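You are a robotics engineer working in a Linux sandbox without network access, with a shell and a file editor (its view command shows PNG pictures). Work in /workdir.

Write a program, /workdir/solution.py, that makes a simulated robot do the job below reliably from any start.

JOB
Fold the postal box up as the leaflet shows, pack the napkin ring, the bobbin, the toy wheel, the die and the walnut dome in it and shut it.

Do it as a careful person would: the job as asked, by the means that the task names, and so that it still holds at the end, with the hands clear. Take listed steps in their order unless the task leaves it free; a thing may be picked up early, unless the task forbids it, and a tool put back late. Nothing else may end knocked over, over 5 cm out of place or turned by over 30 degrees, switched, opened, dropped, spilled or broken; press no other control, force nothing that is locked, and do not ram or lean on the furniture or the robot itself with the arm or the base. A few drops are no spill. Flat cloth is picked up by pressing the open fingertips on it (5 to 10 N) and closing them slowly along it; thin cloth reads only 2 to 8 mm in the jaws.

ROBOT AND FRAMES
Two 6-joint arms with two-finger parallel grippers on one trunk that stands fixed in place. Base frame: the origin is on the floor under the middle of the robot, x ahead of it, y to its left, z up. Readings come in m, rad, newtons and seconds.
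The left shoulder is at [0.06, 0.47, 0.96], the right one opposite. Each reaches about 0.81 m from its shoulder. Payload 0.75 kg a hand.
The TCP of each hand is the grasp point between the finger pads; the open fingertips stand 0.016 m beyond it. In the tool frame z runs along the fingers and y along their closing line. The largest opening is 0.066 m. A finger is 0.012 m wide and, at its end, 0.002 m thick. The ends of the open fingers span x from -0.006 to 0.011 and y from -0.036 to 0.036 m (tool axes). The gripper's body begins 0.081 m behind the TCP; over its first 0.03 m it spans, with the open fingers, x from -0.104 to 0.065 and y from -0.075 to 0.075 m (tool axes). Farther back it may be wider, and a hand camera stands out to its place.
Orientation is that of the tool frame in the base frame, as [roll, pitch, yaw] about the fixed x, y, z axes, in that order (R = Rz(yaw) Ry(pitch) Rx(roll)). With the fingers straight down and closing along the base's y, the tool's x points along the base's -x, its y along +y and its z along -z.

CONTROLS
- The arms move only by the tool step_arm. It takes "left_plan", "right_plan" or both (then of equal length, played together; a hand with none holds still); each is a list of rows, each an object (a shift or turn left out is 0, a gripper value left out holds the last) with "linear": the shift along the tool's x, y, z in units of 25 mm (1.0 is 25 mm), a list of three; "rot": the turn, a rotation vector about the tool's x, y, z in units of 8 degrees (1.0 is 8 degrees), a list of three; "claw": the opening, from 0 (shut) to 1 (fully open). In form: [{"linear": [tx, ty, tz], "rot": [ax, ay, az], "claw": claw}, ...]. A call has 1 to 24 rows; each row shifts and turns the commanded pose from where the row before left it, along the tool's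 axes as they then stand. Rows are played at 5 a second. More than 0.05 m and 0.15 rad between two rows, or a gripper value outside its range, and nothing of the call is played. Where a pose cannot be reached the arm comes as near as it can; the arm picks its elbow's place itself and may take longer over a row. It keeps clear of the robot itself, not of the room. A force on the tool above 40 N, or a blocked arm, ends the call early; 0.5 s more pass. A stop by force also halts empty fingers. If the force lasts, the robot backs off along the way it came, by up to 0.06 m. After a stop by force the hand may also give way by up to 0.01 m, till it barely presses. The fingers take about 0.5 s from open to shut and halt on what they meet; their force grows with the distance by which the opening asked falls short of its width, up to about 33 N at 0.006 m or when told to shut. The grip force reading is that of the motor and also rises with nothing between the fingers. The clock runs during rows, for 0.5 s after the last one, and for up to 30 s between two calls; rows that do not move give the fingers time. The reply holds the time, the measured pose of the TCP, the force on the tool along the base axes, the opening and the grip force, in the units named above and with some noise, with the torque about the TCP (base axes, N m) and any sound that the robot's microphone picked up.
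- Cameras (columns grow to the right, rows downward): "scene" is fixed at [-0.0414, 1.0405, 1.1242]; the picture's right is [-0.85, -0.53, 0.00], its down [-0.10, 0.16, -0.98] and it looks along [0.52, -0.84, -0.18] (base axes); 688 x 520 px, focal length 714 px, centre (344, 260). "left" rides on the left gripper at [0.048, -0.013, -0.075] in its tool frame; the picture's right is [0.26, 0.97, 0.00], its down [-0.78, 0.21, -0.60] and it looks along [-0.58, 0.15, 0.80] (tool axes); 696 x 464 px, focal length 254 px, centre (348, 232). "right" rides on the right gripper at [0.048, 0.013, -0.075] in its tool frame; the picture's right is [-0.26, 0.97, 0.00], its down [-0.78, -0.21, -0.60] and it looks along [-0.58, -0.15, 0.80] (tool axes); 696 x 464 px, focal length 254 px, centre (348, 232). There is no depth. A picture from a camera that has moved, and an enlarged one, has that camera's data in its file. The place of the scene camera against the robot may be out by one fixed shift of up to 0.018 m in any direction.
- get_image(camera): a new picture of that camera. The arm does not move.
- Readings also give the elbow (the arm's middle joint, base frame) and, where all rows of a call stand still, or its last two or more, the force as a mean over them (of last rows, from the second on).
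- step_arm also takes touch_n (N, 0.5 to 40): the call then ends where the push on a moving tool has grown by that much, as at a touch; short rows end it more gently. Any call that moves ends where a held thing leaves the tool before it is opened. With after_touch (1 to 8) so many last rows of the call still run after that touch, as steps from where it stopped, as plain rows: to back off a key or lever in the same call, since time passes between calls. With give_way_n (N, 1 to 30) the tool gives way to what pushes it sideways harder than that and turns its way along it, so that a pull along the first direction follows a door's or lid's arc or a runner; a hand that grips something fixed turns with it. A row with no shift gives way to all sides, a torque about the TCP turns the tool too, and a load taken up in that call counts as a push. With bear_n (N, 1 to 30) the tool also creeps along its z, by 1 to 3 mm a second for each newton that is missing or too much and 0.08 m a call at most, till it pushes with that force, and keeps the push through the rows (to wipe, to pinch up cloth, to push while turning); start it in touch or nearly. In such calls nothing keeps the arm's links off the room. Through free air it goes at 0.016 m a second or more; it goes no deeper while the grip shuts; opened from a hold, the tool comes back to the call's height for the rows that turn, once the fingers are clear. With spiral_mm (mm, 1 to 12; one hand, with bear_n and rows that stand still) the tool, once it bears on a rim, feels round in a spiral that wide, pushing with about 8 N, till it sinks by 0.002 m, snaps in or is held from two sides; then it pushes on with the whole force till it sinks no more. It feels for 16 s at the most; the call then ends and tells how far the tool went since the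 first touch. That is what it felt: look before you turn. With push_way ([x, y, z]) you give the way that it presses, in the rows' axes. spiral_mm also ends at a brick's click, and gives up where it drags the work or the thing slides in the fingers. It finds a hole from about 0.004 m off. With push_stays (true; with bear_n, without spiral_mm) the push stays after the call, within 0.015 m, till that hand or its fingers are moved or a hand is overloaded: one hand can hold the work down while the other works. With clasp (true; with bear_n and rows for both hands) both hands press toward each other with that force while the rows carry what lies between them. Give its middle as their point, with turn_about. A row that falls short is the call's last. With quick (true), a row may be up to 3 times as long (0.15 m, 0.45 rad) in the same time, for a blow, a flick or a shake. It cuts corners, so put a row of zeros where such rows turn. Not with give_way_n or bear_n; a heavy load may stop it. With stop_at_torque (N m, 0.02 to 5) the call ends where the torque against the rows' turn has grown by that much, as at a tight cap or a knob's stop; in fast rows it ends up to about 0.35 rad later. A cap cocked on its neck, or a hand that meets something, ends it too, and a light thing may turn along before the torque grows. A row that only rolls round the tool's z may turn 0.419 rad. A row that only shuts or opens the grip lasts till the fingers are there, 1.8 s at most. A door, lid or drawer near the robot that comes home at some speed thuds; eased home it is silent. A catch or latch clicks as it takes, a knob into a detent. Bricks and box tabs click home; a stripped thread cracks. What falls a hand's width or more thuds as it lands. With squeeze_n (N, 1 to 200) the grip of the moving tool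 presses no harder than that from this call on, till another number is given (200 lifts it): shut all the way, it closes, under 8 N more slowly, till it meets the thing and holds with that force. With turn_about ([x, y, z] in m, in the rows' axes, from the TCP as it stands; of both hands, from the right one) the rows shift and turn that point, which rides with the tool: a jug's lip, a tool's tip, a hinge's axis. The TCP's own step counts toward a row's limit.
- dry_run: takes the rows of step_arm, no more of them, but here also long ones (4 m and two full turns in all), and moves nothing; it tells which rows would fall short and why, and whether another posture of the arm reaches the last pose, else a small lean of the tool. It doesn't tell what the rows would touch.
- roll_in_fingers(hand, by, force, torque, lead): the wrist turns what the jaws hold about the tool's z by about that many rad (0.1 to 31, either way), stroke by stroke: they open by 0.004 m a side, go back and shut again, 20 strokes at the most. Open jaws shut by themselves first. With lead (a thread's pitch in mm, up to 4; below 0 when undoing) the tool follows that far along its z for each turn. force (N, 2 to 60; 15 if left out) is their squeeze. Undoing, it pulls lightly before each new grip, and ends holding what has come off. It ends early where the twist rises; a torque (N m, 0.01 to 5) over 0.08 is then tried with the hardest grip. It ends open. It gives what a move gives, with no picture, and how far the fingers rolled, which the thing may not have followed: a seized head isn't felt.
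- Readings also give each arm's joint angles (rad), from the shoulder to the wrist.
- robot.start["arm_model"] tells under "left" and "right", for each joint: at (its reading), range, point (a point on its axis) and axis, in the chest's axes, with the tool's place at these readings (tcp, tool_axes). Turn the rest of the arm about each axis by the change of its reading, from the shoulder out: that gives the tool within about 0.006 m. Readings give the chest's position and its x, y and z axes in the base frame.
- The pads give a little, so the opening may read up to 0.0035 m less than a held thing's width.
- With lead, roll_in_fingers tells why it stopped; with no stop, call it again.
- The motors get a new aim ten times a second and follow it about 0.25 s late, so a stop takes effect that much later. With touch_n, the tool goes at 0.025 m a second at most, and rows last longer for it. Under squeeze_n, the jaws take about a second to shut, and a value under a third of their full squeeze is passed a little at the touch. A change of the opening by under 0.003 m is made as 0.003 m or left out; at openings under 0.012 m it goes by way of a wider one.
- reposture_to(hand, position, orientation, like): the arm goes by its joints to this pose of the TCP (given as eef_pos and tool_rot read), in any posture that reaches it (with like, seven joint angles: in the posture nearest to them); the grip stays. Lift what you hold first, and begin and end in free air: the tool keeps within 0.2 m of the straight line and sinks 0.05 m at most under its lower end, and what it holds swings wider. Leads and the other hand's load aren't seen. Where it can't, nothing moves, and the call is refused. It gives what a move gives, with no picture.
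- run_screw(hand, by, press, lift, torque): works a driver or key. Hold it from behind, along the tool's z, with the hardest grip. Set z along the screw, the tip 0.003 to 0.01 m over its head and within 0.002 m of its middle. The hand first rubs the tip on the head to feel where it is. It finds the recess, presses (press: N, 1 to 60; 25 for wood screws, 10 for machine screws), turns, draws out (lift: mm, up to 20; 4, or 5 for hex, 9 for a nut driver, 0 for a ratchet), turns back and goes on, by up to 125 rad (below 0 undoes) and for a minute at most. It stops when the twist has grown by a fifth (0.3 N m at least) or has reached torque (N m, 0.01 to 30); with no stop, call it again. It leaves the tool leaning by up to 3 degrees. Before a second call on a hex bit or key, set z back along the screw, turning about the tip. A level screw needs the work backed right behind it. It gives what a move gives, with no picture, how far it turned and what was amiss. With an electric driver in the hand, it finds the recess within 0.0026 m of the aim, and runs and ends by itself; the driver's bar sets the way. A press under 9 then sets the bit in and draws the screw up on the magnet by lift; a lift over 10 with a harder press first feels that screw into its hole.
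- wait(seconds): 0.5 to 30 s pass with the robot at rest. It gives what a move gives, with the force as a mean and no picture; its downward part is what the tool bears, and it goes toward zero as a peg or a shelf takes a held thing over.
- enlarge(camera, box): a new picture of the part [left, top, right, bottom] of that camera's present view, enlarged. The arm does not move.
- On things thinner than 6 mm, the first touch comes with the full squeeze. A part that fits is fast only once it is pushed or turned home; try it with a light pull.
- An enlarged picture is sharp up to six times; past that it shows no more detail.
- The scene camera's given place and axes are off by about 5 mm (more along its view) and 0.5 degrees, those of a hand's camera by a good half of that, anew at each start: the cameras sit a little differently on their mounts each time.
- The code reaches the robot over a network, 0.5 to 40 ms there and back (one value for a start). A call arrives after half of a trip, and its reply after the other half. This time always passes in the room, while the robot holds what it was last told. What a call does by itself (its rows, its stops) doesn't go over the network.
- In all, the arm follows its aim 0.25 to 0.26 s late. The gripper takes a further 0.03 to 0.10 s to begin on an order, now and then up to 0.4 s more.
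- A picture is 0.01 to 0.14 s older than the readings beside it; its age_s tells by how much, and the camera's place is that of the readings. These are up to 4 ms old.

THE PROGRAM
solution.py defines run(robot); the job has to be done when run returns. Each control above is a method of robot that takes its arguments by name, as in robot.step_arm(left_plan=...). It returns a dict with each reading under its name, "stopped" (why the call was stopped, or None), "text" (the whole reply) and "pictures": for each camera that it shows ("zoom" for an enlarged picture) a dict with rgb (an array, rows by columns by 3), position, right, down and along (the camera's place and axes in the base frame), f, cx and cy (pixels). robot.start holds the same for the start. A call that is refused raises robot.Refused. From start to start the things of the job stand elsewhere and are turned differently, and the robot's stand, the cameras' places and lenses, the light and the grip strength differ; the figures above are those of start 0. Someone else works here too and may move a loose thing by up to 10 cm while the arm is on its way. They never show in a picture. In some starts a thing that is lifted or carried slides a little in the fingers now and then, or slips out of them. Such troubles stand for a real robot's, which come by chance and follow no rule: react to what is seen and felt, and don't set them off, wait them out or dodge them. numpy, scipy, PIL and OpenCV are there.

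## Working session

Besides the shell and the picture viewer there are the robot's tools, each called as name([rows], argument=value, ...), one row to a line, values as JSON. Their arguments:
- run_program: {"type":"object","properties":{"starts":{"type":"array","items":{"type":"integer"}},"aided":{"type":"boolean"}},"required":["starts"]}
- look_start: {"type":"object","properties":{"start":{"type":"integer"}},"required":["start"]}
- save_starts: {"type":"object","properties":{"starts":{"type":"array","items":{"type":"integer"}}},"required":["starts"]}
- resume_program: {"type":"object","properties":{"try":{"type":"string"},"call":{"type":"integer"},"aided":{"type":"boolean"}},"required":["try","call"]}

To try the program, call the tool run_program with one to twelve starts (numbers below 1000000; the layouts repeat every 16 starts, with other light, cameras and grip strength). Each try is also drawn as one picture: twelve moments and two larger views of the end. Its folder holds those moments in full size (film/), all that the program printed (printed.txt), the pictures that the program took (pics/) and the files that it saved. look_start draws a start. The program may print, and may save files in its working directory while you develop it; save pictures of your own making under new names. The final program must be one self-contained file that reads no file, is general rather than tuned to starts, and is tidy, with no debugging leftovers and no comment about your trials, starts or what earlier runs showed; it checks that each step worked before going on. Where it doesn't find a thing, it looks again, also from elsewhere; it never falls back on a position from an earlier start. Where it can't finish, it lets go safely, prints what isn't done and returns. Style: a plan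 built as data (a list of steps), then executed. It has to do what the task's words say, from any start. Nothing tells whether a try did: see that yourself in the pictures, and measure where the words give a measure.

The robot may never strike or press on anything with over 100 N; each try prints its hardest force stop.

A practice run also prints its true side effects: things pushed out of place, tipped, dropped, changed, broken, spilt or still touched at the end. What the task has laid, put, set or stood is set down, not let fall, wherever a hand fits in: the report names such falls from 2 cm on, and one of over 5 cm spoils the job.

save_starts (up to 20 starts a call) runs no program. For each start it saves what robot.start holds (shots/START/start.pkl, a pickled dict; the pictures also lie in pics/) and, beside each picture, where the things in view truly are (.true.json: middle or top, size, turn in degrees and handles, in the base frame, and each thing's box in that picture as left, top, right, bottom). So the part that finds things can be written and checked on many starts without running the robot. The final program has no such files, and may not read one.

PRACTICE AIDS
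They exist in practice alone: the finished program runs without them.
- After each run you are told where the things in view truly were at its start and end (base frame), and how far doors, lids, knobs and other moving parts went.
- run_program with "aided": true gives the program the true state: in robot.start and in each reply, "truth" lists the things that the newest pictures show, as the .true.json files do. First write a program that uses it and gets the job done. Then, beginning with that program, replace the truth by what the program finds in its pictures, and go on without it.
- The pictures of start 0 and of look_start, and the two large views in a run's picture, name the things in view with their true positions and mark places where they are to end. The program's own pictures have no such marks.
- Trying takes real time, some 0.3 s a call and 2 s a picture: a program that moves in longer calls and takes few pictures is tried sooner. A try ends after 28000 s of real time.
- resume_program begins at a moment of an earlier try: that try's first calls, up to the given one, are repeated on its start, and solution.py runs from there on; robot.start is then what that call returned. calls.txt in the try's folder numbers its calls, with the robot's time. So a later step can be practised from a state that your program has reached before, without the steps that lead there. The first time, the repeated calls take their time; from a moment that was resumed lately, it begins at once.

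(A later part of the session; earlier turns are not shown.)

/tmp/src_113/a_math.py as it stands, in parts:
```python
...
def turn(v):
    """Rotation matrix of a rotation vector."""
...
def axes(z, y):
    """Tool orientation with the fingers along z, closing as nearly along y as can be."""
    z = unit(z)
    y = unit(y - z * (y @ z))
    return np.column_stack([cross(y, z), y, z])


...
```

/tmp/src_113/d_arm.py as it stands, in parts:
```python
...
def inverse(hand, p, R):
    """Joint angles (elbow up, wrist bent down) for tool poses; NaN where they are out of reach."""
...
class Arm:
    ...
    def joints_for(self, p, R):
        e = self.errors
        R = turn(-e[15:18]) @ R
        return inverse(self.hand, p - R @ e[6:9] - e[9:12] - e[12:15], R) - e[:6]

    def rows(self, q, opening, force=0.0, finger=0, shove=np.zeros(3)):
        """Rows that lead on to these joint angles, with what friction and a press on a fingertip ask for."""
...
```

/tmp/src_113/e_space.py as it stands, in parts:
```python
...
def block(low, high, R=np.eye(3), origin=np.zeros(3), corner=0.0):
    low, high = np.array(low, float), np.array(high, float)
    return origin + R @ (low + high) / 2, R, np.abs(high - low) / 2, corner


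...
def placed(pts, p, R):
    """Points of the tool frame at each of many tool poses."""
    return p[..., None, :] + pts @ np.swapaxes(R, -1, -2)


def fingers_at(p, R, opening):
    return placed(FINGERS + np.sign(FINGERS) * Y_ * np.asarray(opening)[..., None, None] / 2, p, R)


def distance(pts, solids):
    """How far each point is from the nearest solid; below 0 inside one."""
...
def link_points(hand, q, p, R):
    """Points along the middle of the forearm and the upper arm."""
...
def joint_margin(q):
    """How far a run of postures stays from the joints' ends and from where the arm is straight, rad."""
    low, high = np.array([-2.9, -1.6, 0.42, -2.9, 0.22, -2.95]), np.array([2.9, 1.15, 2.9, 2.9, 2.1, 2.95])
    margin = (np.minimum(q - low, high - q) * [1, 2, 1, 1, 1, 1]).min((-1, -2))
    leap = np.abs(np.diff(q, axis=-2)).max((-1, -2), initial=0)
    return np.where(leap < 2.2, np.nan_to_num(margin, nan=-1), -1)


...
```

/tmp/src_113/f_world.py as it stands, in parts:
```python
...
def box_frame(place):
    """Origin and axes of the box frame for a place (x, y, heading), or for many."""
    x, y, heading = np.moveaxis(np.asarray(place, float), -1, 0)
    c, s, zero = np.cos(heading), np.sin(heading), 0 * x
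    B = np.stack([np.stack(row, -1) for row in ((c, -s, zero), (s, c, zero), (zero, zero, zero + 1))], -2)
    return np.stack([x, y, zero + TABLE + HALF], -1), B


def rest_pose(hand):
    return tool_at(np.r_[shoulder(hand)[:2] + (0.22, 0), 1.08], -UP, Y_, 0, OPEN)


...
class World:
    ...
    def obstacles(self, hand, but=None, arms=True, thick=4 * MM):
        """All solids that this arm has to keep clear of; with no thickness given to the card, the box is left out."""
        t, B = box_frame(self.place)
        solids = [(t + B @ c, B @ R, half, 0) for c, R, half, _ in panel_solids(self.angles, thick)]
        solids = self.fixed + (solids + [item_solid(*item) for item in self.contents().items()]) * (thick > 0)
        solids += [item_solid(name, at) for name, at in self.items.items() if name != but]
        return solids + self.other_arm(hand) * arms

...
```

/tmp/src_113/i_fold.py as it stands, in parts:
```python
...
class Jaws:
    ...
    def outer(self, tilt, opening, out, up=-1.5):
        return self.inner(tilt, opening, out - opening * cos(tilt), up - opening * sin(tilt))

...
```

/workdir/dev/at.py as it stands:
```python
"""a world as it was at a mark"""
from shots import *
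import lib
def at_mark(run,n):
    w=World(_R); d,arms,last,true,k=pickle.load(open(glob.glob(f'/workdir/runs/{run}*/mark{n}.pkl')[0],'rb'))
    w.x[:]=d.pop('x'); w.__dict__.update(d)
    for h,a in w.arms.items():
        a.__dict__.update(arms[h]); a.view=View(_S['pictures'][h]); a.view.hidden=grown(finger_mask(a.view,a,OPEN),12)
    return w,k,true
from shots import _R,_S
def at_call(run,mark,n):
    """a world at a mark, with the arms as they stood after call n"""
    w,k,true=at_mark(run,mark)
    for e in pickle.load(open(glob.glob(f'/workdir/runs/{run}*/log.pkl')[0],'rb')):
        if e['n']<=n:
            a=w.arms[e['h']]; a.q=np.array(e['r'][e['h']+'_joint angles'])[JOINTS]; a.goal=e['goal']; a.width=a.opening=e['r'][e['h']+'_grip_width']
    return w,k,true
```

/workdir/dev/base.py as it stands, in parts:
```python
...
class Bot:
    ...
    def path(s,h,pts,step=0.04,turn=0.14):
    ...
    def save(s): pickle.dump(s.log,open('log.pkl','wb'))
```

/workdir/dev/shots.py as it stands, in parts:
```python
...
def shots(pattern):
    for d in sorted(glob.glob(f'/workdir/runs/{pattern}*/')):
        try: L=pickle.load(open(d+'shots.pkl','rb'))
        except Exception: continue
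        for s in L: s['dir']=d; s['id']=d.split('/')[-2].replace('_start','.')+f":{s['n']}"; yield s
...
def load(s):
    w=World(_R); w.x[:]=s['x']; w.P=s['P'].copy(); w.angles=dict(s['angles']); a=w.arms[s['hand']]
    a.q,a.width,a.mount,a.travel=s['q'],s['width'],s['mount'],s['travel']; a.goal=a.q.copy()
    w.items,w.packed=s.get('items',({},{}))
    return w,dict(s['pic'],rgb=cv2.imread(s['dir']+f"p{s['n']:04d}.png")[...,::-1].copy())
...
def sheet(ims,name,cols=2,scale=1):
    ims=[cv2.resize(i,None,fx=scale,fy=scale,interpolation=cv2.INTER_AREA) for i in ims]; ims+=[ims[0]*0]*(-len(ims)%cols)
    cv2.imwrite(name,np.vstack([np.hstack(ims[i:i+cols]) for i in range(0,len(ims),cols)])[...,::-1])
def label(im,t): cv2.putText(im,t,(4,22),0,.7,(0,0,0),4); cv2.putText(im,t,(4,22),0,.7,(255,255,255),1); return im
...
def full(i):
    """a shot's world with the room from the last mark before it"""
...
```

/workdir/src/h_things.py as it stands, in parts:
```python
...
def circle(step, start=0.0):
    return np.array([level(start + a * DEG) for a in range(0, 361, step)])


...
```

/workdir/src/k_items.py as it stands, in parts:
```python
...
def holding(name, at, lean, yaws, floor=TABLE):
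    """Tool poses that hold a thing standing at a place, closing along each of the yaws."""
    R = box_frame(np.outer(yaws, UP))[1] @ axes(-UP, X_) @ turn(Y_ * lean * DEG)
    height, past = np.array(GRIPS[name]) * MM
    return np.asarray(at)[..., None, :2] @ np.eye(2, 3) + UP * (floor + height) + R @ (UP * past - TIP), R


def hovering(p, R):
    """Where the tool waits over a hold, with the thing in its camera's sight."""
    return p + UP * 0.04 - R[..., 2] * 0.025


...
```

```bash
cd /workdir; python - <<'E'
from PIL import Image
import glob
fs=['runs/116_start43/p0867.png','runs/116_start43/p0865.png','runs/116_start56/p0833.png','runs/116_start56/p0837.png']
ims=[Image.open(f).convert('RGB').resize((696,464)) for f in fs]
W=Image.new('RGB',(696*2,464*2))
for i,im in enumerate(ims): W.paste(im,((i%2)*696,(i//2)*464))
W.save('/tmp/v.png')
E
cat src/e_space.py
```

```text
# ---------------------------------------------------------------- room for the arms
# A solid is (centre, axes, half sizes, radius of its upright corners).

HAND_BLOCKS = [((-20, 20), (-75, 75), (88, 125)),               # x, y and distance from the fingertips, mm: rail,
               ((20, 65), (-25, 25), (88, 125)),                # hand camera,
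               ((-75, -20), (-35, 35), (100, 130)),             # bracket,
               ((-120, -75), (-30, 30), (110, 155)),            # its end
               ((-35, 35), (-35, 35), (125, 216))]              # and wrist


def block(low, high, R=np.eye(3), origin=np.zeros(3), corner=0.0):
    low, high = np.array(low, float), np.array(high, float)
    return origin + R @ (low + high) / 2, R, np.abs(high - low) / 2, corner


def hand_points(step):
    grids = [np.meshgrid(*[np.linspace(a, b, int(np.ceil((b - a) / step)) + 1) for a, b in spans])
             for spans in HAND_BLOCKS]
    return (np.vstack([np.stack(g, -1).reshape(-1, 3) for g in grids]) * [1, 1, -1] + [0, 0, 16]) * MM


def finger_points(finger, heights):
    """Points round a shut finger (1 or -1 along the tool's y) at so many mm from its tip."""
    return np.array([(x, finger * y, 16 - h) for h in heights
                     for x in (max(-21, -2 - 0.36 * h), 2.7, min(18, 7.6 + 0.2 * h))
                     for y in (0.1 * h + 0.01, min(25, 2.7 + 0.43 * h))]) * MM


BODY, CORNERS = hand_points(22), hand_points(76)
FINGERS = np.vstack([finger_points(finger, range(0, 89, 8)) for finger in (1, -1)])
FINGER_CORNERS = [72 * s + 6 * h + k for s in (0, 1) for h in (0, 2, 4, 6, 8, 11) for k in (1, 5)]
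ROBOT = [block((-0.3, -0.61, 0.78), (0.183, 0.61, 0.846))]
ROBOT += [block((-0.03, y - 0.09, 0.84), (0.15, y + 0.09, 0.93), corner=0.09) for y in (0.47, -0.47)]


def placed(pts, p, R):
    """Points of the tool frame at each of many tool poses."""
    return p[..., None, :] + pts @ np.swapaxes(R, -1, -2)


def fingers_at(p, R, opening):
    return placed(FINGERS + np.sign(FINGERS) * Y_ * np.asarray(opening)[..., None, None] / 2, p, R)


def distance(pts, solids):
    """How far each point is from the nearest solid; below 0 inside one."""
    if pts.size > 60000:                                        # small batches stay in the processor's cache
        batches = np.array_split(pts.reshape(-1, 3), pts.size // 48000 + 1)
        return np.concatenate([distance(batch, solids) for batch in batches]).reshape(pts.shape[:-1])
    flat = np.ascontiguousarray(pts.reshape(-1, 3).T, "f4")
    least = np.ones(flat.shape[1], "f4")
    for centre, R, half, corner in solids:
        edge = np.float32(half - [corner, corner, 0])[:, None]
        x, y, z = np.abs(np.float32(R.T) @ flat - np.float32(centre @ R)[:, None]) - edge
        across = np.maximum(x, y)
        if corner:
            across = np.hypot(np.maximum(x, 0), np.maximum(y, 0)) + np.minimum(across, 0) - corner
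        least = np.minimum(least, np.maximum(across, z))
    return least.reshape(pts.shape[:-1])


def hand_solids(p, R, opening):
    fingers = ((-21, 18), (-opening / MM / 2 - 22, opening / MM / 2 + 22), (30, 88))
    tips = ((-12, 13), (-opening / MM / 2 - 12, opening / MM / 2 + 12), (0, 30))
    return [block(*((np.array(spans).T * [1, 1, -1] + [0, 0, 16]) * MM), R, p)
            for spans in [*HAND_BLOCKS, fingers, tips]]


def panel_solids(angles, thick, skip=()):
    """The panels that stand off the table, in the box frame."""
    solids = []
    for name, (R, t) in panel_frames(angles).items():
        poly = PANELS[name]["poly"]
        if name not in skip and (poly @ R[2, :2] + t[2]).max() > 6 * MM:
            solids.append(block((*poly.min(0), -thick), (*poly.max(0), thick), R, t))
    return solids


def link_points(hand, q, p, R):
    """Points along the middle of the forearm and the upper arm."""
    waist, lift = q[..., 0] * (-1 if hand == "left" else 1), q[..., 1]
    out = 0.06 * np.cos(lift) + 0.3 * np.sin(lift)
    elbow = np.stack([out * np.cos(waist), out * np.sin(waist), 0.3 * np.cos(lift) - 0.06 * np.sin(lift)], -1)
    wrist = p - 0.2 * R[..., 2] - shoulder(hand)
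    pts = [elbow + (wrist - elbow) * t for t in np.linspace(0, 1, 7)] + [elbow * 0.8, elbow * 0.6]
    return shoulder(hand) + np.stack(pts, -2)


def lifted(q, lift):
    """A posture changed by as much of a lift as keeps the wrist clear of the waist's axis."""
    for share in (1, 0.75, 0.5, 0.25, 0):
        _, upper, elbow, *_ = higher = q + share * lift
        if 0.06 * np.cos(upper) + 0.3 * (np.sin(upper) + np.sin(upper + elbow)) > 0.15:
            break
    return higher


def joint_margin(q):
    """How far a run of postures stays from the joints' ends and from where the arm is straight, rad."""
    low, high = np.array([-2.9, -1.6, 0.42, -2.9, 0.22, -2.95]), np.array([2.9, 1.15, 2.9, 2.9, 2.1, 2.95])
    margin = (np.minimum(q - low, high - q) * [1, 2, 1, 1, 1, 1]).min((-1, -2))
    leap = np.abs(np.diff(q, axis=-2)).max((-1, -2), initial=0)
    return np.where(leap < 2.2, np.nan_to_num(margin, nan=-1), -1)


def tool_at(at, along, closing, finger=0, opening=0.0):
    """The pose (p, R, opening) that puts a fingertip, or the point between the tips, at a place."""
    R = axes(np.array(along, float), np.array(closing, float))
    return np.array(at, float) - R @ (TIP + Y_ * finger * opening / 2), R, opening


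def level(angle):
    return np.array([np.cos(angle), np.sin(angle), 0.0])


def leaning(angle, towards):
    """The direction of the fingers when the hand leans by an angle towards a level direction."""
    return -UP * np.cos(angle) - towards * np.sin(angle)


def raised(pose, by):
    return (pose[0] + UP * by, *pose[1:])


class Way:
    """One way to do a step: the poses that the hand passes (box frame), its cost and its own figures."""

    def __init__(self, poses, cost, support=(), **figures):
        self.cost = cost
        self.support = np.array(support, float).reshape(-1, 3)  # points that need the table under them
        self.p, self.R, self.opening = (np.array(part) for part in zip(*poses))
        self.role = None                                        # which hand it is for: "left", "front" and so on
        self.helpers = []                                       # the other hand's tasks: its ways, which suit, and when
        fingers = fingers_at(self.p, self.R, self.opening)[:, FINGER_CORNERS]
        self.outline = np.vstack([*placed(CORNERS, self.p, self.R), *fingers]).astype("f4")
        self.last = np.vstack([placed(BODY[::3], self.p[-1], self.R[-1]), fingers[-1]]).astype("f4")
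        self.__dict__.update(figures)

    def pose(self, k):
        return self.p[k], self.R[k], self.opening[k]

    def room(self, solids, for_fingers=()):
        """The least gap of the hand's body to the table and to solids, and of its fingers to others."""
        body, fingers = placed(BODY, self.p, self.R), fingers_at(self.p, self.R, self.opening)
        return min(body[..., 2].min() - 8 * MM, distance(body, solids).min(), distance(fingers, for_fingers).min())

    def held_by(self, role, holders, during=slice(None), allowed=True):
        """Give the other hand a task, to be done in one of those ways that these poses keep clear of."""
        mine = [solid for k in np.arange(len(self.p))[during] for solid in hand_solids(*self.pose(k))]
        theirs = np.reshape([holder.last for holder in holders], (-1, *self.last.shape))
        near = cKDTree(self.p[during] - 0.1 * self.R[during, :, 2]).query(theirs[:, ::4])[0].min(1) < 0.19
        near[near] = distance(theirs[near], mine).min(1, initial=1) < 12 * MM
        self.role, self.helpers = role, [*self.helpers, (holders, np.flatnonzero(~near & allowed), during)]
        return self
```

View /tmp/v.png

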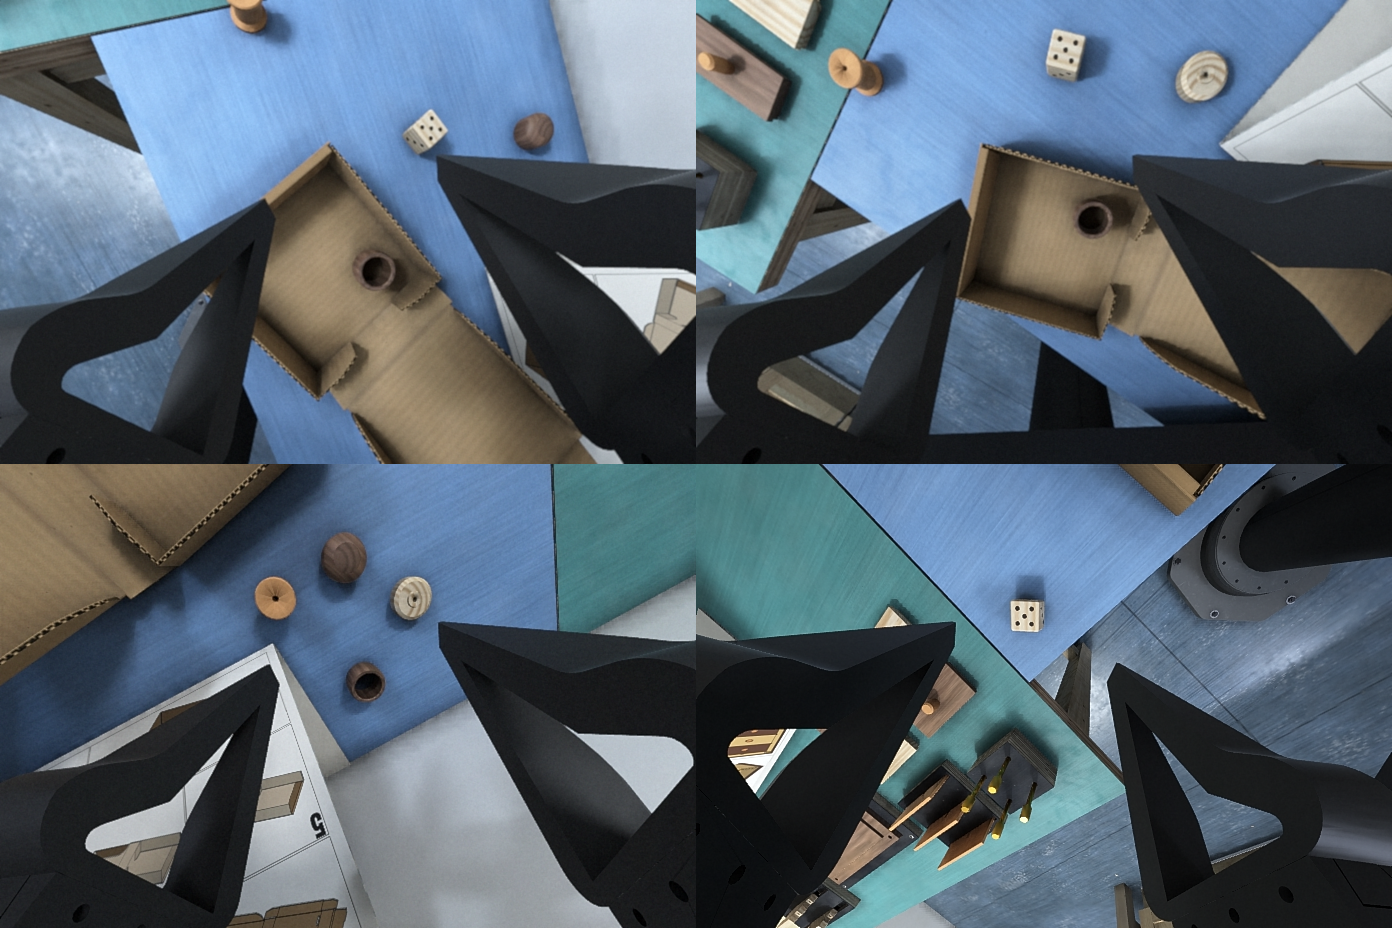

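```bash
cd /workdir; cat dev/lib.py | head -30; cat > dev/hard.py <<'E'
from at import *
def state(run,mark,n):
    w,k,true=at_mark(run,mark)
    s=[s for s in shots(run) if s['n']<=n][-1]
    w.x[:]=s['x']; w.angles=dict(s['angles']); w.items,w.packed=[dict(d) for d in s['items']]
    for h,a in w.arms.items(): a.q=a.joints_for(*rest_pose(h)[:2]); a.goal=a.q.copy()
    return w,k
def why(w,name,at=None,leans=LEANS,top=4):
    at=w.items[name] if at is None else at; rows=[]
    for hand,lean in product(HANDS,leans):
        p,R=holding(name,at,lean,np.arange(0,360,5)*DEG); p,R=np.stack([p,hovering(p,R)],1),np.stack([R,R],1)
        q=w.arms[hand].joints_for(p,R); jm=joint_margin(q)
        for i in np.flatnonzero(jm>-0.05):
            solids=w.obstacles(hand,but=name,arms=False,thick=HALF); op=min(OPEN,ITEMS[name][0]*MM+.022)
            g=[[distance(pts,[s]).min() for s in solids] for pts in (placed(BODY,p[i],R[i]),fingers_at(p[i],R[i],op),link_points(hand,q[i],p[i],R[i]))]
            g=np.array(g); g[2]-=.035
            rows.append((min(g.min(),jm[i]/6),hand,lean,i*5,round(jm[i],2),(g.min(1)*1e3).round().tolist(),g.argmin(1).tolist()))
    for r in sorted(rows,reverse=True)[:top]: print(r)
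if __name__=='__main__':
    for run,mark,n,name in (('116_start43',855,867,'bobbin'),('116_start56',786,837,'napkin ring')):
        w,k=state(run,mark,n); print(run,w.items,len(w.fixed)); print('table',w.table); print('leaflet',w.fixed[-1])
        why(w,name,top=8)
E
python dev/hard.py
```

```text
import sys,pickle,glob,json,time
for f in sorted(glob.glob('/workdir/src/[a-y]_*.py')): exec(compile(open(f).read(),f,'exec'))
np.set_printoptions(linewidth=200,suppress=True)
def start_of(n):
    s=pickle.load(open(f'/workdir/shots/{n}/start.pkl','rb')); T={}
    for f in glob.glob(f'/workdir/shots/{n}/pics/*.true.json'):
        for t in json.load(open(f))['things']: T[t['name']]=t
    return s,T
116_start43 {'bobbin': array([0.628, 0.14 , 0.   ]), 'toy wheel': array([ 0.5665, -0.1935,  0.    ]), 'walnut dome': array([ 0.679, -0.199,  0.   ]), 'die': array([ 0.6065   , -0.0695   ,  1.1126474])} 7
table (array([ 0.33068661, -0.29947389,  0.7915    ]), array([[ 0.71883769, -0.69517794,  0.        ],
       [ 0.69517794,  0.71883769,  0.        ],
       [ 0.        ,  0.        ,  1.        ]]), array([0.536, 0.246, 0.25 ]), 0.0)
leaflet (array([ 0.45912895, -0.45498003,  0.83170351]), array([[ 0.70659568, -0.60009368,  0.37498015],
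       [ 0.70761751,  0.59922713, -0.37443867],
       [ 0.        ,  0.52991926,  0.8480481 ]]), array([0.21 , 0.075, 0.155]), 0.0)
(np.float64(0.00452190637588501), 'left', -49, np.int64(110), np.float64(0.04), [34.0, 5.0, 53.0], [5, 5, 1])
(np.float64(0.0037332409984301615), 'left', -42, np.int64(110), np.float64(0.02), [27.0, 5.0, 54.0], [5, 5, 1])
(np.float64(0.0035326480865478516), 'left', -34, np.int64(105), np.float64(0.05), [12.0, 4.0, 53.0], [5, 5, 1])
(np.float64(0.0034601688385009766), 'left', 34, np.int64(285), np.float64(0.06), [16.0, 3.0, 53.0], [5, 5, 1])
(np.float64(0.0029281973838806152), 'left', -42, np.int64(105), np.float64(0.12), [21.0, 3.0, 51.0], [5, 5, 1])
(np.float64(0.0028632283210754395), 'left', 42, np.int64(285), np.float64(0.12), [8.0, 3.0, 51.0], [14, 5, 1])
(np.float64(0.0025416016578674316), 'left', -49, np.int64(105), np.float64(0.14), [29.0, 3.0, 51.0], [5, 5, 1])
(np.float64(0.002484261989593506), 'left', 49, np.int64(285), np.float64(0.13), [3.0, 2.0, 51.0], [13, 5, 1])
116_start56 {'bobbin': array([ 0.5185, -0.1455,  0.    ]), 'toy wheel': array([ 0.6495, -0.1055,  0.    ]), 'walnut dome': array([ 0.571 , -0.0935,  0.    ]), 'die': array([ 0.5335    ,  0.176     , -0.06544985]), 'napkin ring': array([ 0.6335, -0.204 ,  0.    ])} 7
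table (array([ 0.32086438, -0.30644033,  0.7915    ]), array([[ 0.71183772, -0.70234397,  0.        ],
       [ 0.70234397,  0.71183772,  0.        ],
       [ 0.        ,  0.        ,  1.        ]]), array([0.548, 0.246, 0.25 ]), 0.0)
leaflet (array([ 0.48453421, -0.42951464,  0.83170351]), array([[ 0.7239869 , -0.58499521,  0.36554558],
       [ 0.68981372,  0.61397571, -0.3836546 ],
       [ 0.        ,  0.52991926,  0.8480481 ]]), array([0.21 , 0.075, 0.155]), 0.0)
(np.float64(-0.01223185658454895), 'right', -42, np.int64(55), np.float64(-0.0), [-6.0, -12.0, 54.0], [6, 6, 2])
(np.float64(-0.012582585215568542), 'right', -34, np.int64(55), np.float64(-0.01), [-13.0, -11.0, 54.0], [6, 6, 2])
(np.float64(-0.012644439935684204), 'right', 34, np.int64(235), np.float64(-0.01), [-10.0, -13.0, 54.0], [6, 6, 2])
(np.float64(-0.012932568788528442), 'right', -49, np.int64(55), np.float64(-0.03), [-1.0, -13.0, 55.0], [6, 6, 2])
(np.float64(-0.013464879244565964), 'right', 42, np.int64(235), np.float64(-0.01), [-4.0, -13.0, 54.0], [6, 6, 2])
(np.float64(-0.014033406972885132), 'right', 49, np.int64(235), np.float64(-0.04), [-10.0, -14.0, 55.0], [21, 6, 2])
(np.float64(-0.015228480100631714), 'right', -42, np.int64(60), np.float64(0.11), [-12.0, -15.0, 52.0], [6, 6, 2])
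(np.float64(-0.016229867935180664), 'right', -49, np.int64(60), np.float64(0.09), [-7.0, -16.0, 52.0], [6, 6, 2])
```

```bash
cd /workdir; ls runs/116_start56/film | head -20; python - <<'E'
import json,glob
for f in sorted(glob.glob('shots/8/pics/*.true.json')):
    for t in json.load(open(f))['things']:
        if 'postal box' not in t['name']: print(f[-22:],{k:v for k,v in t.items() if k!='box'})
E
python - <<'E'
from PIL import Image
import glob
fs=['/workdir/runs/116_start56/p0809.png','/workdir/runs/116_start56/p0807.png']
ims=[Image.open(f).convert('RGB').resize((696,464)) for f in fs]
W=Image.new('RGB',(696*2,464))
for i,im in enumerate(ims): W.paste(im,((i%2)*696,(i//2)*464))
W.save('/tmp/v.png')
E
```

```text
00_0s.png
01_53s.png
02_128s.png
03_212s.png
04_294s.png
05_454s.png
06_627s.png
07_913s.png
08_1067s.png
09_1315s.png
10_1536s.png
11_1812s.png
ics/000_left.true.json {'name': 'napkin ring', 'centre': [0.471, -0.032, 0.754], 'size': [0.042, 0.042, 0.028], 'yaw': -155.0, 'tilt': 0, 'foot_top_z': [0.74, 0.768]}
ics/000_left.true.json {'name': 'bobbin', 'centre': [0.555, 0.063, 0.756], 'size': [0.034, 0.034, 0.032], 'yaw': -162.0, 'tilt': 0, 'foot_top_z': [0.74, 0.772]}
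ics/000_left.true.json {'name': 'toy wheel', 'centre': [0.509, -0.136, 0.75], 'size': [0.041, 0.041, 0.02], 'yaw': -169.0, 'tilt': 0, 'foot_top_z': [0.74, 0.76]}
ics/000_left.true.json {'name': 'die', 'centre': [0.579, -0.002, 0.755], 'size': [0.03, 0.03, 0.03], 'yaw': -113.0, 'tilt': 0, 'foot_top_z': [0.74, 0.77]}
ics/000_left.true.json {'name': 'walnut dome', 'centre': [0.568, -0.097, 0.754], 'size': [0.04, 0.04, 0.028], 'yaw': -155.0, 'tilt': 0, 'foot_top_z': [0.74, 0.768]}
ics/000_left.true.json {'name': 'leaflet', 'centre': [0.44, -0.408, 0.873], 'size': [0.42, 0.193, 0.265], 'yaw': -136.0, 'tilt': 0, 'foot_top_z': [0.74, 1.005]}
cs/000_right.true.json {'name': 'napkin ring', 'centre': [0.471, -0.032, 0.754], 'size': [0.042, 0.042, 0.028], 'yaw': -155.0, 'tilt': 0, 'foot_top_z': [0.74, 0.768]}
cs/000_right.true.json {'name': 'bobbin', 'centre': [0.555, 0.063, 0.756], 'size': [0.034, 0.034, 0.032], 'yaw': -162.0, 'tilt': 0, 'foot_top_z': [0.74, 0.772]}
cs/000_right.true.json {'name': 'toy wheel', 'centre': [0.509, -0.136, 0.75], 'size': [0.041, 0.041, 0.02], 'yaw': -169.0, 'tilt': 0, 'foot_top_z': [0.74, 0.76]}
cs/000_right.true.json {'name': 'die', 'centre': [0.579, -0.002, 0.755], 'size': [0.03, 0.03, 0.03], 'yaw': -113.0, 'tilt': 0, 'foot_top_z': [0.74, 0.77]}
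cs/000_right.true.json {'name': 'walnut dome', 'centre': [0.568, -0.097, 0.754], 'size': [0.04, 0.04, 0.028], 'yaw': -155.0, 'tilt': 0, 'foot_top_z': [0.74, 0.768]}
cs/000_right.true.json {'name': 'leaflet', 'centre': [0.44, -0.408, 0.873], 'size': [0.42, 0.193, 0.265], 'yaw': -136.0, 'tilt': 0, 'foot_top_z': [0.74, 1.005]}
cs/000_scene.true.json {'name': 'napkin ring', 'centre': [0.471, -0.032, 0.754], 'size': [0.042, 0.042, 0.028], 'yaw': -155.0, 'tilt': 0, 'foot_top_z': [0.74, 0.768]}
cs/000_scene.true.json {'name': 'bobbin', 'centre': [0.555, 0.063, 0.756], 'size': [0.034, 0.034, 0.032], 'yaw': -162.0, 'tilt': 0, 'foot_top_z': [0.74, 0.772]}
cs/000_scene.true.json {'name': 'toy wheel', 'centre': [0.509, -0.136, 0.75], 'size': [0.041, 0.041, 0.02], 'yaw': -169.0, 'tilt': 0, 'foot_top_z': [0.74, 0.76]}
cs/000_scene.true.json {'name': 'die', 'centre': [0.579, -0.002, 0.755], 'size': [0.03, 0.03, 0.03], 'yaw': -113.0, 'tilt': 0, 'foot_top_z': [0.74, 0.77]}
cs/000_scene.true.json {'name': 'walnut dome', 'centre': [0.568, -0.097, 0.754], 'size': [0.04, 0.04, 0.028], 'yaw': -155.0, 'tilt': 0, 'foot_top_z': [0.74, 0.768]}
cs/000_scene.true.json {'name': 'leaflet', 'centre': [0.44, -0.408, 0.873], 'size': [0.42, 0.193, 0.265], 'yaw': -136.0, 'tilt': 0, 'foot_top_z': [0.74, 1.005]}
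```

View /tmp/v.png

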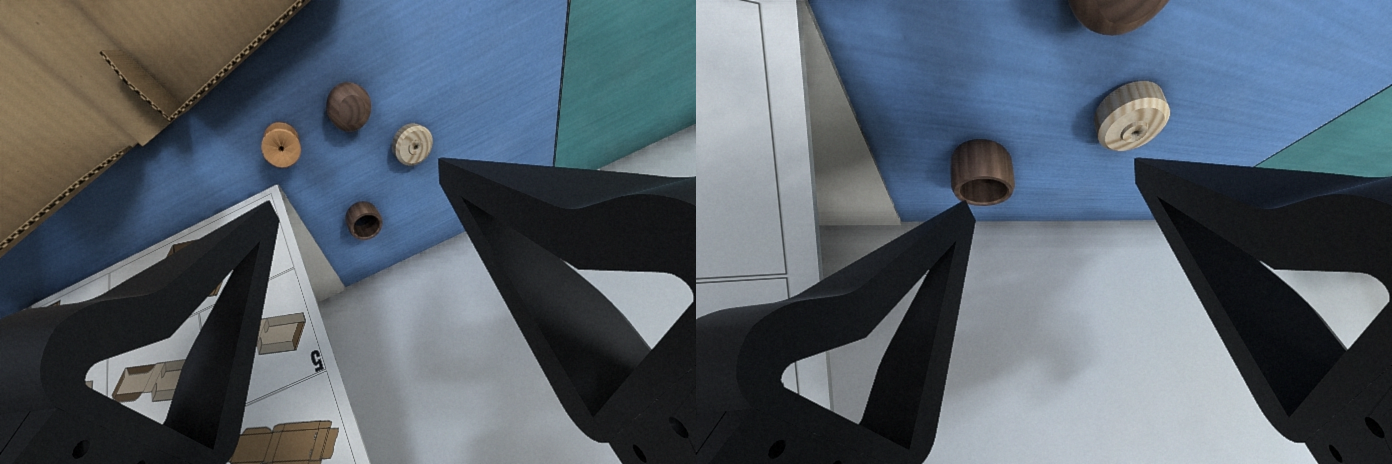

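```bash
cd /workdir; grep -H "Trying" runs/11[0-6]*/out.txt | sed 's/runs.//; s/.out.txt//' | cut -c1-150 | uniq -c; sed -n 1,91p src/a_math.py | grep -n "def \|^[A-Z_, ]* =" | cut -c1-170; grep -n "def \|class " src/d_arm.py | cut -c1-190
```

```text
      1 110_start18:Trying to fold the right side to 24 degrees: a move of the right arm was stopped in row 3 (right hand): the force on the tool passed its l
      5 110_start18:Trying to lock the front wall: the inner wall does not go over.
      1 110_start20:Trying to fold the right side to 24 degrees: a move of the right arm was stopped in row 3 (right hand): the force on the tool passed its l
      1 110_start20:Trying to fold the lid flap to 25 degrees: a move of the right arm was stopped in row 1 (right hand): the force on the tool passed its lim
      1 110_start23:Trying to fold the inner wall to 16 degrees: a move of the left arm was stopped in row 2 (left hand): the force on the tool passed its lim
     14 110_start23:Trying to pack the napkin ring: the napkin ring was not where it had been seen.
      5 110_start24:Trying to lock the front wall: the inner wall does not go over.
      1 110_start25:Trying to fold the lid flap to 25 degrees: a move of the right arm was stopped in row 1 (right hand): the force on the tool passed its lim
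      1 110_start26:Trying to fold the inner wall to 16 degrees: a move of the left arm was stopped in row 3 (left hand): the force on the tool passed its lim
      1 110_start26:Trying to fold the lid flap to 25 degrees: a move of the right arm was stopped in row 1 (right hand): the force on the tool passed its lim
      1 110_start27:Trying to fold the right side to 24 degrees: the napkin ring was not where it had been seen.
      1 110_start27:Trying to lock the front wall: the inner wall does not go over.
      1 110_start28:Trying to fold the right side to 84 degrees: a move of the right arm was stopped in row 5 (right hand): the force on the tool passed its l
      1 110_start28:Trying to pack the toy wheel: the toy wheel was not where it had been seen.
      1 111_start24:Trying to lock the front wall: the inner wall does not go over.
      1 112_start24:Trying to lock the front wall: the box is not where it was.
      1 115_start31:Trying to fold the right side to 24 degrees: the toy wheel was not where it had been seen.
      1 115_start31:Trying to fold the left lid wing to 50 degrees: a move of the right arm was stopped in row 1 (right hand): the force on the tool passed it
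      1 115_start31:Trying to fold the left lid wing to 50 degrees: a move of the right arm was stopped in row 12 (right hand): the force on the tool passed i
      1 115_start34:Trying to fold the left lid wing to 50 degrees: a move of the right arm was stopped in row 10 (right hand): the force on the tool passed i
      1 115_start35:Trying to pack the napkin ring: the napkin ring was not where it had been seen.
      1 115_start37:Trying to bend the front wall to 13 degrees: the box is not pinned.
      1 115_start39:Trying to fold the right side to 24 degrees: the toy wheel has moved.
      1 115_start39:Trying to pack the bobbin: the bobbin does not show in the box.
      1 115_start40:Trying to fold the left side to 24 degrees: a move of the right arm was stopped in row 3 (right hand): the force on the tool passed its li
      1 115_start40:Trying to fold the left lid wing to 50 degrees: a move of the right arm was stopped in row 1 (right hand): the force on the tool passed it
      1 115_start40:Trying to pack the napkin ring: the box can't be made out.
      1 115_start46:Trying to fold the left side to 24 degrees: a move of the right arm was stopped in row 3 (right hand): the force on the tool passed its li
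      1 115_start48:Trying to fold the right side to 24 degrees: a move of the right arm was stopped in row 1 (right hand): the force on the tool passed its l
      1 115_start48:Trying to fold the right lid wing to 50 degrees: a move of the right arm was stopped in row 5 (right hand): the force on the tool passed i
      1 116_start43:Trying to pack the napkin ring: the bobbin was not where it had been seen.
      1 116_start43:Trying to pack the napkin ring: the bobbin is not to be seen.
      1 116_start43:Trying to pack the napkin ring: the napkin ring slipped out.
      3 116_start43:Trying to pack the bobbin: no hand can bring the bobbin there.
      1 116_start43:Trying to pack the bobbin: there is no place for the box where the hands can do this.
      1 116_start43:Trying to pack the bobbin: no hand can bring the bobbin there.
      1 116_start43:Trying to pack the bobbin: there is no place for the box where the hands can do this.
      1 116_start43:Trying to pack the bobbin: no hand can bring the bobbin there.
      1 116_start43:Trying to pack the bobbin: there is no place for the box where the hands can do this.
      3 116_start44:Trying to fold the lid flap to 25 degrees: a move of the right arm was stopped in row 1 (right hand): the force on the tool passed its lim
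      1 116_start47:Trying to pack the walnut dome: the walnut dome slipped out.
      1 116_start50:Trying to fold the right side to 24 degrees: the toy wheel is not in the fingers.
      1 116_start50:Trying to fold the left lid wing to 50 degrees: a move of the right arm was stopped in row 11 (right hand): the force on the tool passed i
      1 116_start55:Trying to fold the right lid wing to 50 degrees: the bobbin was not where it had been seen.
      1 116_start56:Trying to pack the napkin ring: the napkin ring was not where it had been seen.
      8 116_start56:Trying to pack the napkin ring: there is no place for the box where the hands can do this.
      4 116_start62:Trying to pack the toy wheel: something is under the toy wheel.
      1 116_start62:Trying to pack the die: the left arm fell short.
14:MM = 1e-3
15:DEG = np.pi / 180
16:X_, Y_, UP = np.eye(3)
17:TABLE = 0.74                    # height of the table top
18:HALF = 1.5 * MM                 # half the thickness of the card
39:def cross(a, b):
43:def skew(v):
47:def turn(v):
56:def turn_of(R):
61:def unit(v):
66:def wrap(a):
70:def axes(z, y):
77:def inside(poly, pts):
86:def remembered(store, arrays, work):
15:def shoulder(hand):
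19:def forward(hand, q):
32:def inverse(hand, p, R):
50:def sag(q):
55:def force_of(J, lag):
60:class Arm:
63:    def __init__(self, robot, hand, errors):
84:    def read(self, reply):
97:    def guess_command(self, lead):
103:    def forget(self, share):
109:    def pose(self, q=None):
115:    def tip(self, finger=0):
120:    def joints_for(self, p, R):
125:    def rows(self, q, opening, force=0.0, finger=0, shove=np.zeros(3)):
143:    def rows_to(self, p, R, opening):
155:    def send(self, rows, **options):
185:    def play(self, path, **options):
196:    def line(self, poses, opening, step, spin):
211:    def learn(self, start):
229:    def move(self, poses, opening=None, step=6 * MM, spin=3 * DEG, rest=1, free=False, **options):
237:    def press(self, poses, force, finger=0, opening=None, step=6 * MM, spin=3 * DEG, shove=np.zeros(3), **options):
247:    def trace(self, poses, finger, shove, most=14.0, **options):
256:    def insist(self, pose, finger, shove, within=2 * MM, tries=3):
263:    def bear(self, pose, force, finger=0, shares=(0.5, 0.85, 1)):
271:    def adapt(self, force):
277:    def swing(self, postures, opening=None):
290:    def settle(self, p, R, within=0.8 * MM, tries=3):
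298:    def grip(self, opening, **options):
```

```bash
cd /workdir; cat > dev/cover.py <<'E'
from hard import *
def holding2(name,at,lean,roll,yaws):
    R=box_frame(np.outer(yaws,UP))[1]@axes(-UP,X_)@turn(Y_*lean*DEG)@turn(X_*roll*DEG)
    height,past=np.array(GRIPS[name])*MM
    return np.asarray(at)[...,None,:2]@np.eye(2,3)+UP*(TABLE+height)+R@(UP*past-TIP),R
def refined(w):
    f=list(w.fixed); c,R,half,_=f[-1]; foot=c-R@[0,-.075,.155]
    Rz=R@turn(-X_*32*DEG)
    f[-1:]=[block((-.21,-.012,0),(.21,0,.31),R,foot),block((-.21,-.19,0),(.21,0,.008),Rz,foot),block((-.15,-.15,0),(.15,0,.31),R,foot)]
    ends=f[4:6]; del f[4:6]
    for c,B,half,_ in ends:
        s=np.sign((c-w.table[0])@B[:,0])
        f.append((c+B[:,0]*s*.05,B,half,0)); f.append((c+B[:,0]*s*.02-UP*.06,B,half,0))
    return f
def cover(w,name,pts,fixed,step,margin,rolls,leans=LEANS):
    best=np.full(len(pts),-1.); op=ITEMS[name][0]*MM+margin; yaws=np.arange(0,360,step)*DEG
    for roll,lean,hand in product(rolls,leans,HANDS):
        k=np.flatnonzero(best<.004)
        if not len(k): break
        p,R=holding2(name,pts[k],lean,roll,yaws); q=inverse(hand,p,R); jm=joint_margin(q[...,None,:])
        i,j=np.nonzero(jm>0.01)
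        if not len(i): continue
        P,RR=p[i,j],R[j]
        g=np.min([distance(placed(CORNERS,P,RR),fixed).min(1)-.004,distance(fingers_at(P,RR,op)[:,FINGER_CORNERS],fixed).min(1),distance(link_points(hand,q[i,j],P,RR),fixed).min(1)-.04,placed(CORNERS,P,RR)[...,2].min(1)-TABLE-.004],0)
        np.maximum.at(best,k[i],g)
    return best
if __name__=='__main__':
  ims=[]
  for run in sys.argv[1:]:
    marks=sorted(int(os.path.basename(f)[4:-4]) for f in glob.glob(f'/workdir/runs/{run}*/mark*.pkl'))
    w,k,_=at_mark(run,marks[0]); first=dict(w.items); allp=set()
    for m in marks: allp|={tuple(a[:2].round(2)) for a in at_mark(run,m)[0].items.values()}
    pts=GRID[::3,::3].reshape(-1,3); f2=refined(w)
    pts=pts[(distance(pts,[w.table])<-.02)&(distance(pts+UP*.005,f2)>.022)]
    allp=np.array(list(allp)); d=cdist(pts[:,:2],allp); wgt=((d>.03)&(d<.1)).sum(1); pts,wgt=pts[wgt>0],wgt[wgt>0]
    name='napkin ring'
    res=[cover(w,name,pts,w.fixed,15,.022,[0]),cover(w,name,pts,w.fixed,5,.012,[0]),cover(w,name,pts,f2,5,.012,[0]),cover(w,name,pts,f2,7.5,.012,[0,12,-12])]
    print(run,[round(100*wgt[r<=0].sum()/wgt.sum(),1) for r in res])
    im=np.full((450,450,3),255,'u1'); px=lambda a:(int(225-(a[1]-allp[:,1].mean())*600),int(225-(a[0]-allp[:,0].mean())*600))
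    for n,a in enumerate(pts):
        col=(0,200,0) if res[0][n]>0 else (200,200,0) if res[1][n]>0 else (255,140,0) if res[2][n]>0 else (255,0,255) if res[3][n]>0 else (200,0,0)
        cv2.circle(im,px(a),3,col,-1)
    for a in allp: cv2.circle(im,px(a),6,(0,0,0),1)
    ims.append(label(im,run))
  sheet(ims,'/tmp/v.png',3)
E
time python dev/cover.py 116_start56 116_start43 116_start36 116_start41 116_start44 116_start45 116_start47 116_start50 116_start62
```

```text
116_start56 [np.float64(16.8), np.float64(15.4), np.float64(11.3), np.float64(9.7)]
116_start43 [np.float64(19.6), np.float64(18.3), np.float64(12.5), np.float64(11.8)]
116_start36 [np.float64(15.3), np.float64(14.5), np.float64(9.1), np.float64(8.5)]
116_start41 [np.float64(12.2), np.float64(11.0), np.float64(9.0), np.float64(8.2)]
116_start44 [np.float64(5.9), np.float64(5.5), np.float64(3.8), np.float64(3.3)]
116_start45 [np.float64(15.1), np.float64(13.6), np.float64(9.1), np.float64(8.4)]
116_start47 [np.float64(16.0), np.float64(14.9), np.float64(9.7), np.float64(9.1)]
116_start50 [np.float64(20.8), np.float64(19.4), np.float64(13.2), np.float64(12.7)]
116_start62 [np.float64(9.3), np.float64(9.2), np.float64(9.1), np.float64(8.8)]
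real	0m28.732s
user	0m26.846s
sys	0m1.902s
```

View /tmp/v.png

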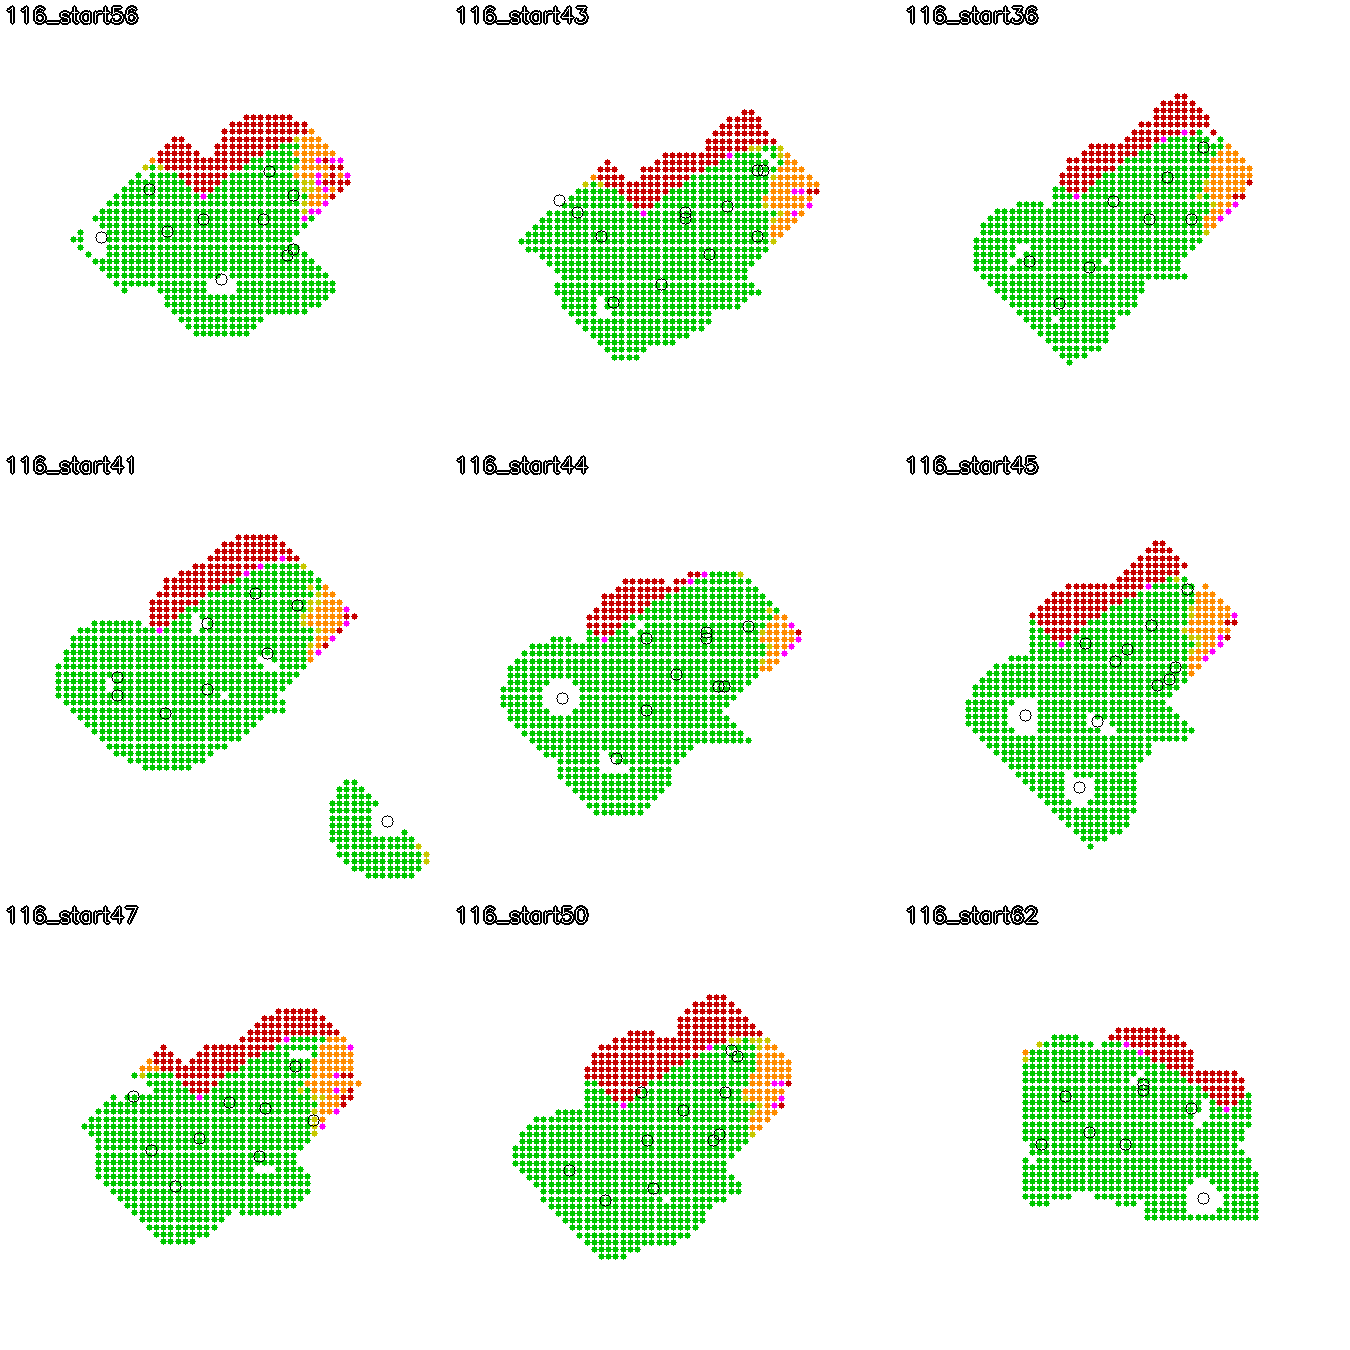

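```bash
cd /workdir; python - <<'E'
import sys; sys.path.insert(0,'dev')
from lib import *
import os
rows={}
for d in sorted(glob.glob('runs/11[0-6]*/pics.pkl')):
    P=pickle.load(open(d,'rb'))
    it=P.items() if isinstance(P,dict) else enumerate(P)
    for k,p in it:
        if isinstance(p,dict) and p.get('f',0)>400:
            rows[int(d.split('start')[1].split('/')[0])]=(np.round(p['position'],2),np.round(p['along'],2),round(p['f']),d,k); break
for k in sorted(rows,key=lambda n:(n%16,n)): print(k%16,k,*rows[k][:3])
if not rows: print(type(P), list(P)[:3] if isinstance(P,dict) else P[:1])
E
sed -n 60,84p src/d_arm.py; sed -n 277,290p src/d_arm.py; grep -n "rest_pose" src/*.py
```

```text
0 48 [-0.   -1.14  1.38] [ 0.44  0.79 -0.44] 714
1 49 [0.43 0.64 1.06] [-0.14 -0.96 -0.23] 714
2 18 [0.45 0.6  1.24] [-0.12 -0.88 -0.47] 680
2 34 [0.39 0.62 1.22] [-0.06 -0.9  -0.43] 701
2 50 [0.48 0.63 1.11] [-0.17 -0.93 -0.32] 714
3 35 [0.64 0.94 1.09] [-0.28 -0.94 -0.19] 714
4 20 [0.37 0.59 1.23] [-0.02 -0.89 -0.45] 700
4 36 [0.56 0.55 1.2 ] [-0.26 -0.84 -0.47] 714
5 37 [0.48 0.86 1.36] [-0.11 -0.9  -0.42] 714
6 38 [0.65 0.55 1.08] [-0.42 -0.87 -0.27] 714
7 23 [0.59 0.63 1.05] [-0.34 -0.91 -0.23] 714
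7 39 [0.36 0.69 1.08] [-0.04 -0.97 -0.24] 714
7 55 [0.62 0.92 1.34] [-0.26 -0.87 -0.42] 714
8 24 [0.47 0.66 1.16] [-0.18 -0.91 -0.37] 714
8 40 [0.27 0.68 1.18] [ 0.09 -0.94 -0.34] 714
8 56 [0.84 0.9  1.12] [-0.45 -0.86 -0.22] 714
9 25 [0.33 0.64 1.22] [ 0.03 -0.9  -0.44] 714
9 41 [0.53 0.64 1.07] [-0.22 -0.94 -0.27] 714
10 26 [0.59 0.54 1.26] [-0.32 -0.82 -0.48] 676
10 42 [0.27 0.62 1.18] [ 0.08 -0.93 -0.36] 714
11 27 [0.62 0.63 1.12] [-0.33 -0.89 -0.33] 714
11 43 [0.63 0.63 1.08] [-0.34 -0.91 -0.26] 714
12 28 [0.64 0.88 1.32] [-0.25 -0.87 -0.43] 714
12 44 [0.26 0.67 1.04] [ 0.11 -0.98 -0.19] 714
13 29 [0.51 0.6  1.16] [-0.24 -0.89 -0.39] 714
13 45 [0.71 0.92 1.08] [-0.35 -0.92 -0.19] 714
14 46 [ 0.14 -0.88  1.23] [ 0.46  0.77 -0.44] 651
14 62 [0.1  0.61 1.16] [ 0.47 -0.8  -0.37] 714
15 31 [0.46 0.93 1.39] [-0.09 -0.89 -0.44] 714
15 47 [0.64 0.56 1.13] [-0.36 -0.86 -0.36] 709
class Arm:
    """One arm: its readings, its calibration, and moves that allow for its joints' friction."""

    def __init__(self, robot, hand, errors):
        self.robot, self.hand = robot, hand
        self.errors = errors    # joint offsets, tool shift, base shift, and what is left over near here
        self.clicked = False
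        self.read(robot.start)
        self.doubt = np.diag(np.r_[np.zeros(6), SLACK ** 2])    # covariance of the command's shift and turn, and the bias
        self.guess_command(sag(self.q) / 2)
        self.goal = self.q.copy()
        self.opening = OPEN
        self.sense = np.zeros(6)                                # the way that each joint last moved
        self.bias = np.zeros(6)                                 # lag that is left in free air near here
        self.trim = np.zeros(6)                                 # lag that is left under a press
        self.boost = 0.0                                        # force that a press has fallen short by
        self.lead = np.zeros(6)                                 # how far the last aim lay beyond the goal
        self.travel = 0.0
        self.eased = 0                                          # how often a pinning press was too hard and was eased
        self.mount = nominal_mount(hand)
        self.load = None                                        # the name and the width of what it carries, and its way
        self.other = None                                       # the other arm
        self.view = None                                        # a view with the open fingers in it

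    def read(self, reply):
    def swing(self, postures, opening=None):
        """A move by the joints, in free air."""
        corners = np.array([self.goal, *np.atleast_2d(postures)])
        if np.isnan(corners).any():
            raise Failed(f"out of the {self.hand} arm's reach")
        start, self.trim = self.q, np.zeros(6)
        way = np.r_[0, np.cumsum((np.abs(np.diff(corners, axis=0)) * [1, 1, 1, 0.6, 0.6, 0.6]).max(1) + 1e-9)]
        n = int(way[-1] / 0.07) + 2
        at = way[-1] * (1 - np.cos(np.pi * np.r_[1:n + 1, n] / n)) / 2
        opening = self.opening if opening is None else opening
        self.play([(np.array([np.interp(s, way, joint) for joint in corners.T]), opening) for s in at])
        self.learn(start)

    def settle(self, p, R, within=0.8 * MM, tries=3):
src/f_world.py:28:def rest_pose(hand):
src/f_world.py:213:        if np.linalg.norm(self.arms[hand].pose()[0] - rest_pose(hand)[0]) > 0.03 and not self.arms[hand].load:
src/f_world.py:214:            self.travel(hand, rest_pose(hand))
src/g_survey.py:87:        arm.swing([arm.q - [0, 0.25, 0, 0, 0, 0], arm.joints_for(*rest_pose(hand)[:2])])
```

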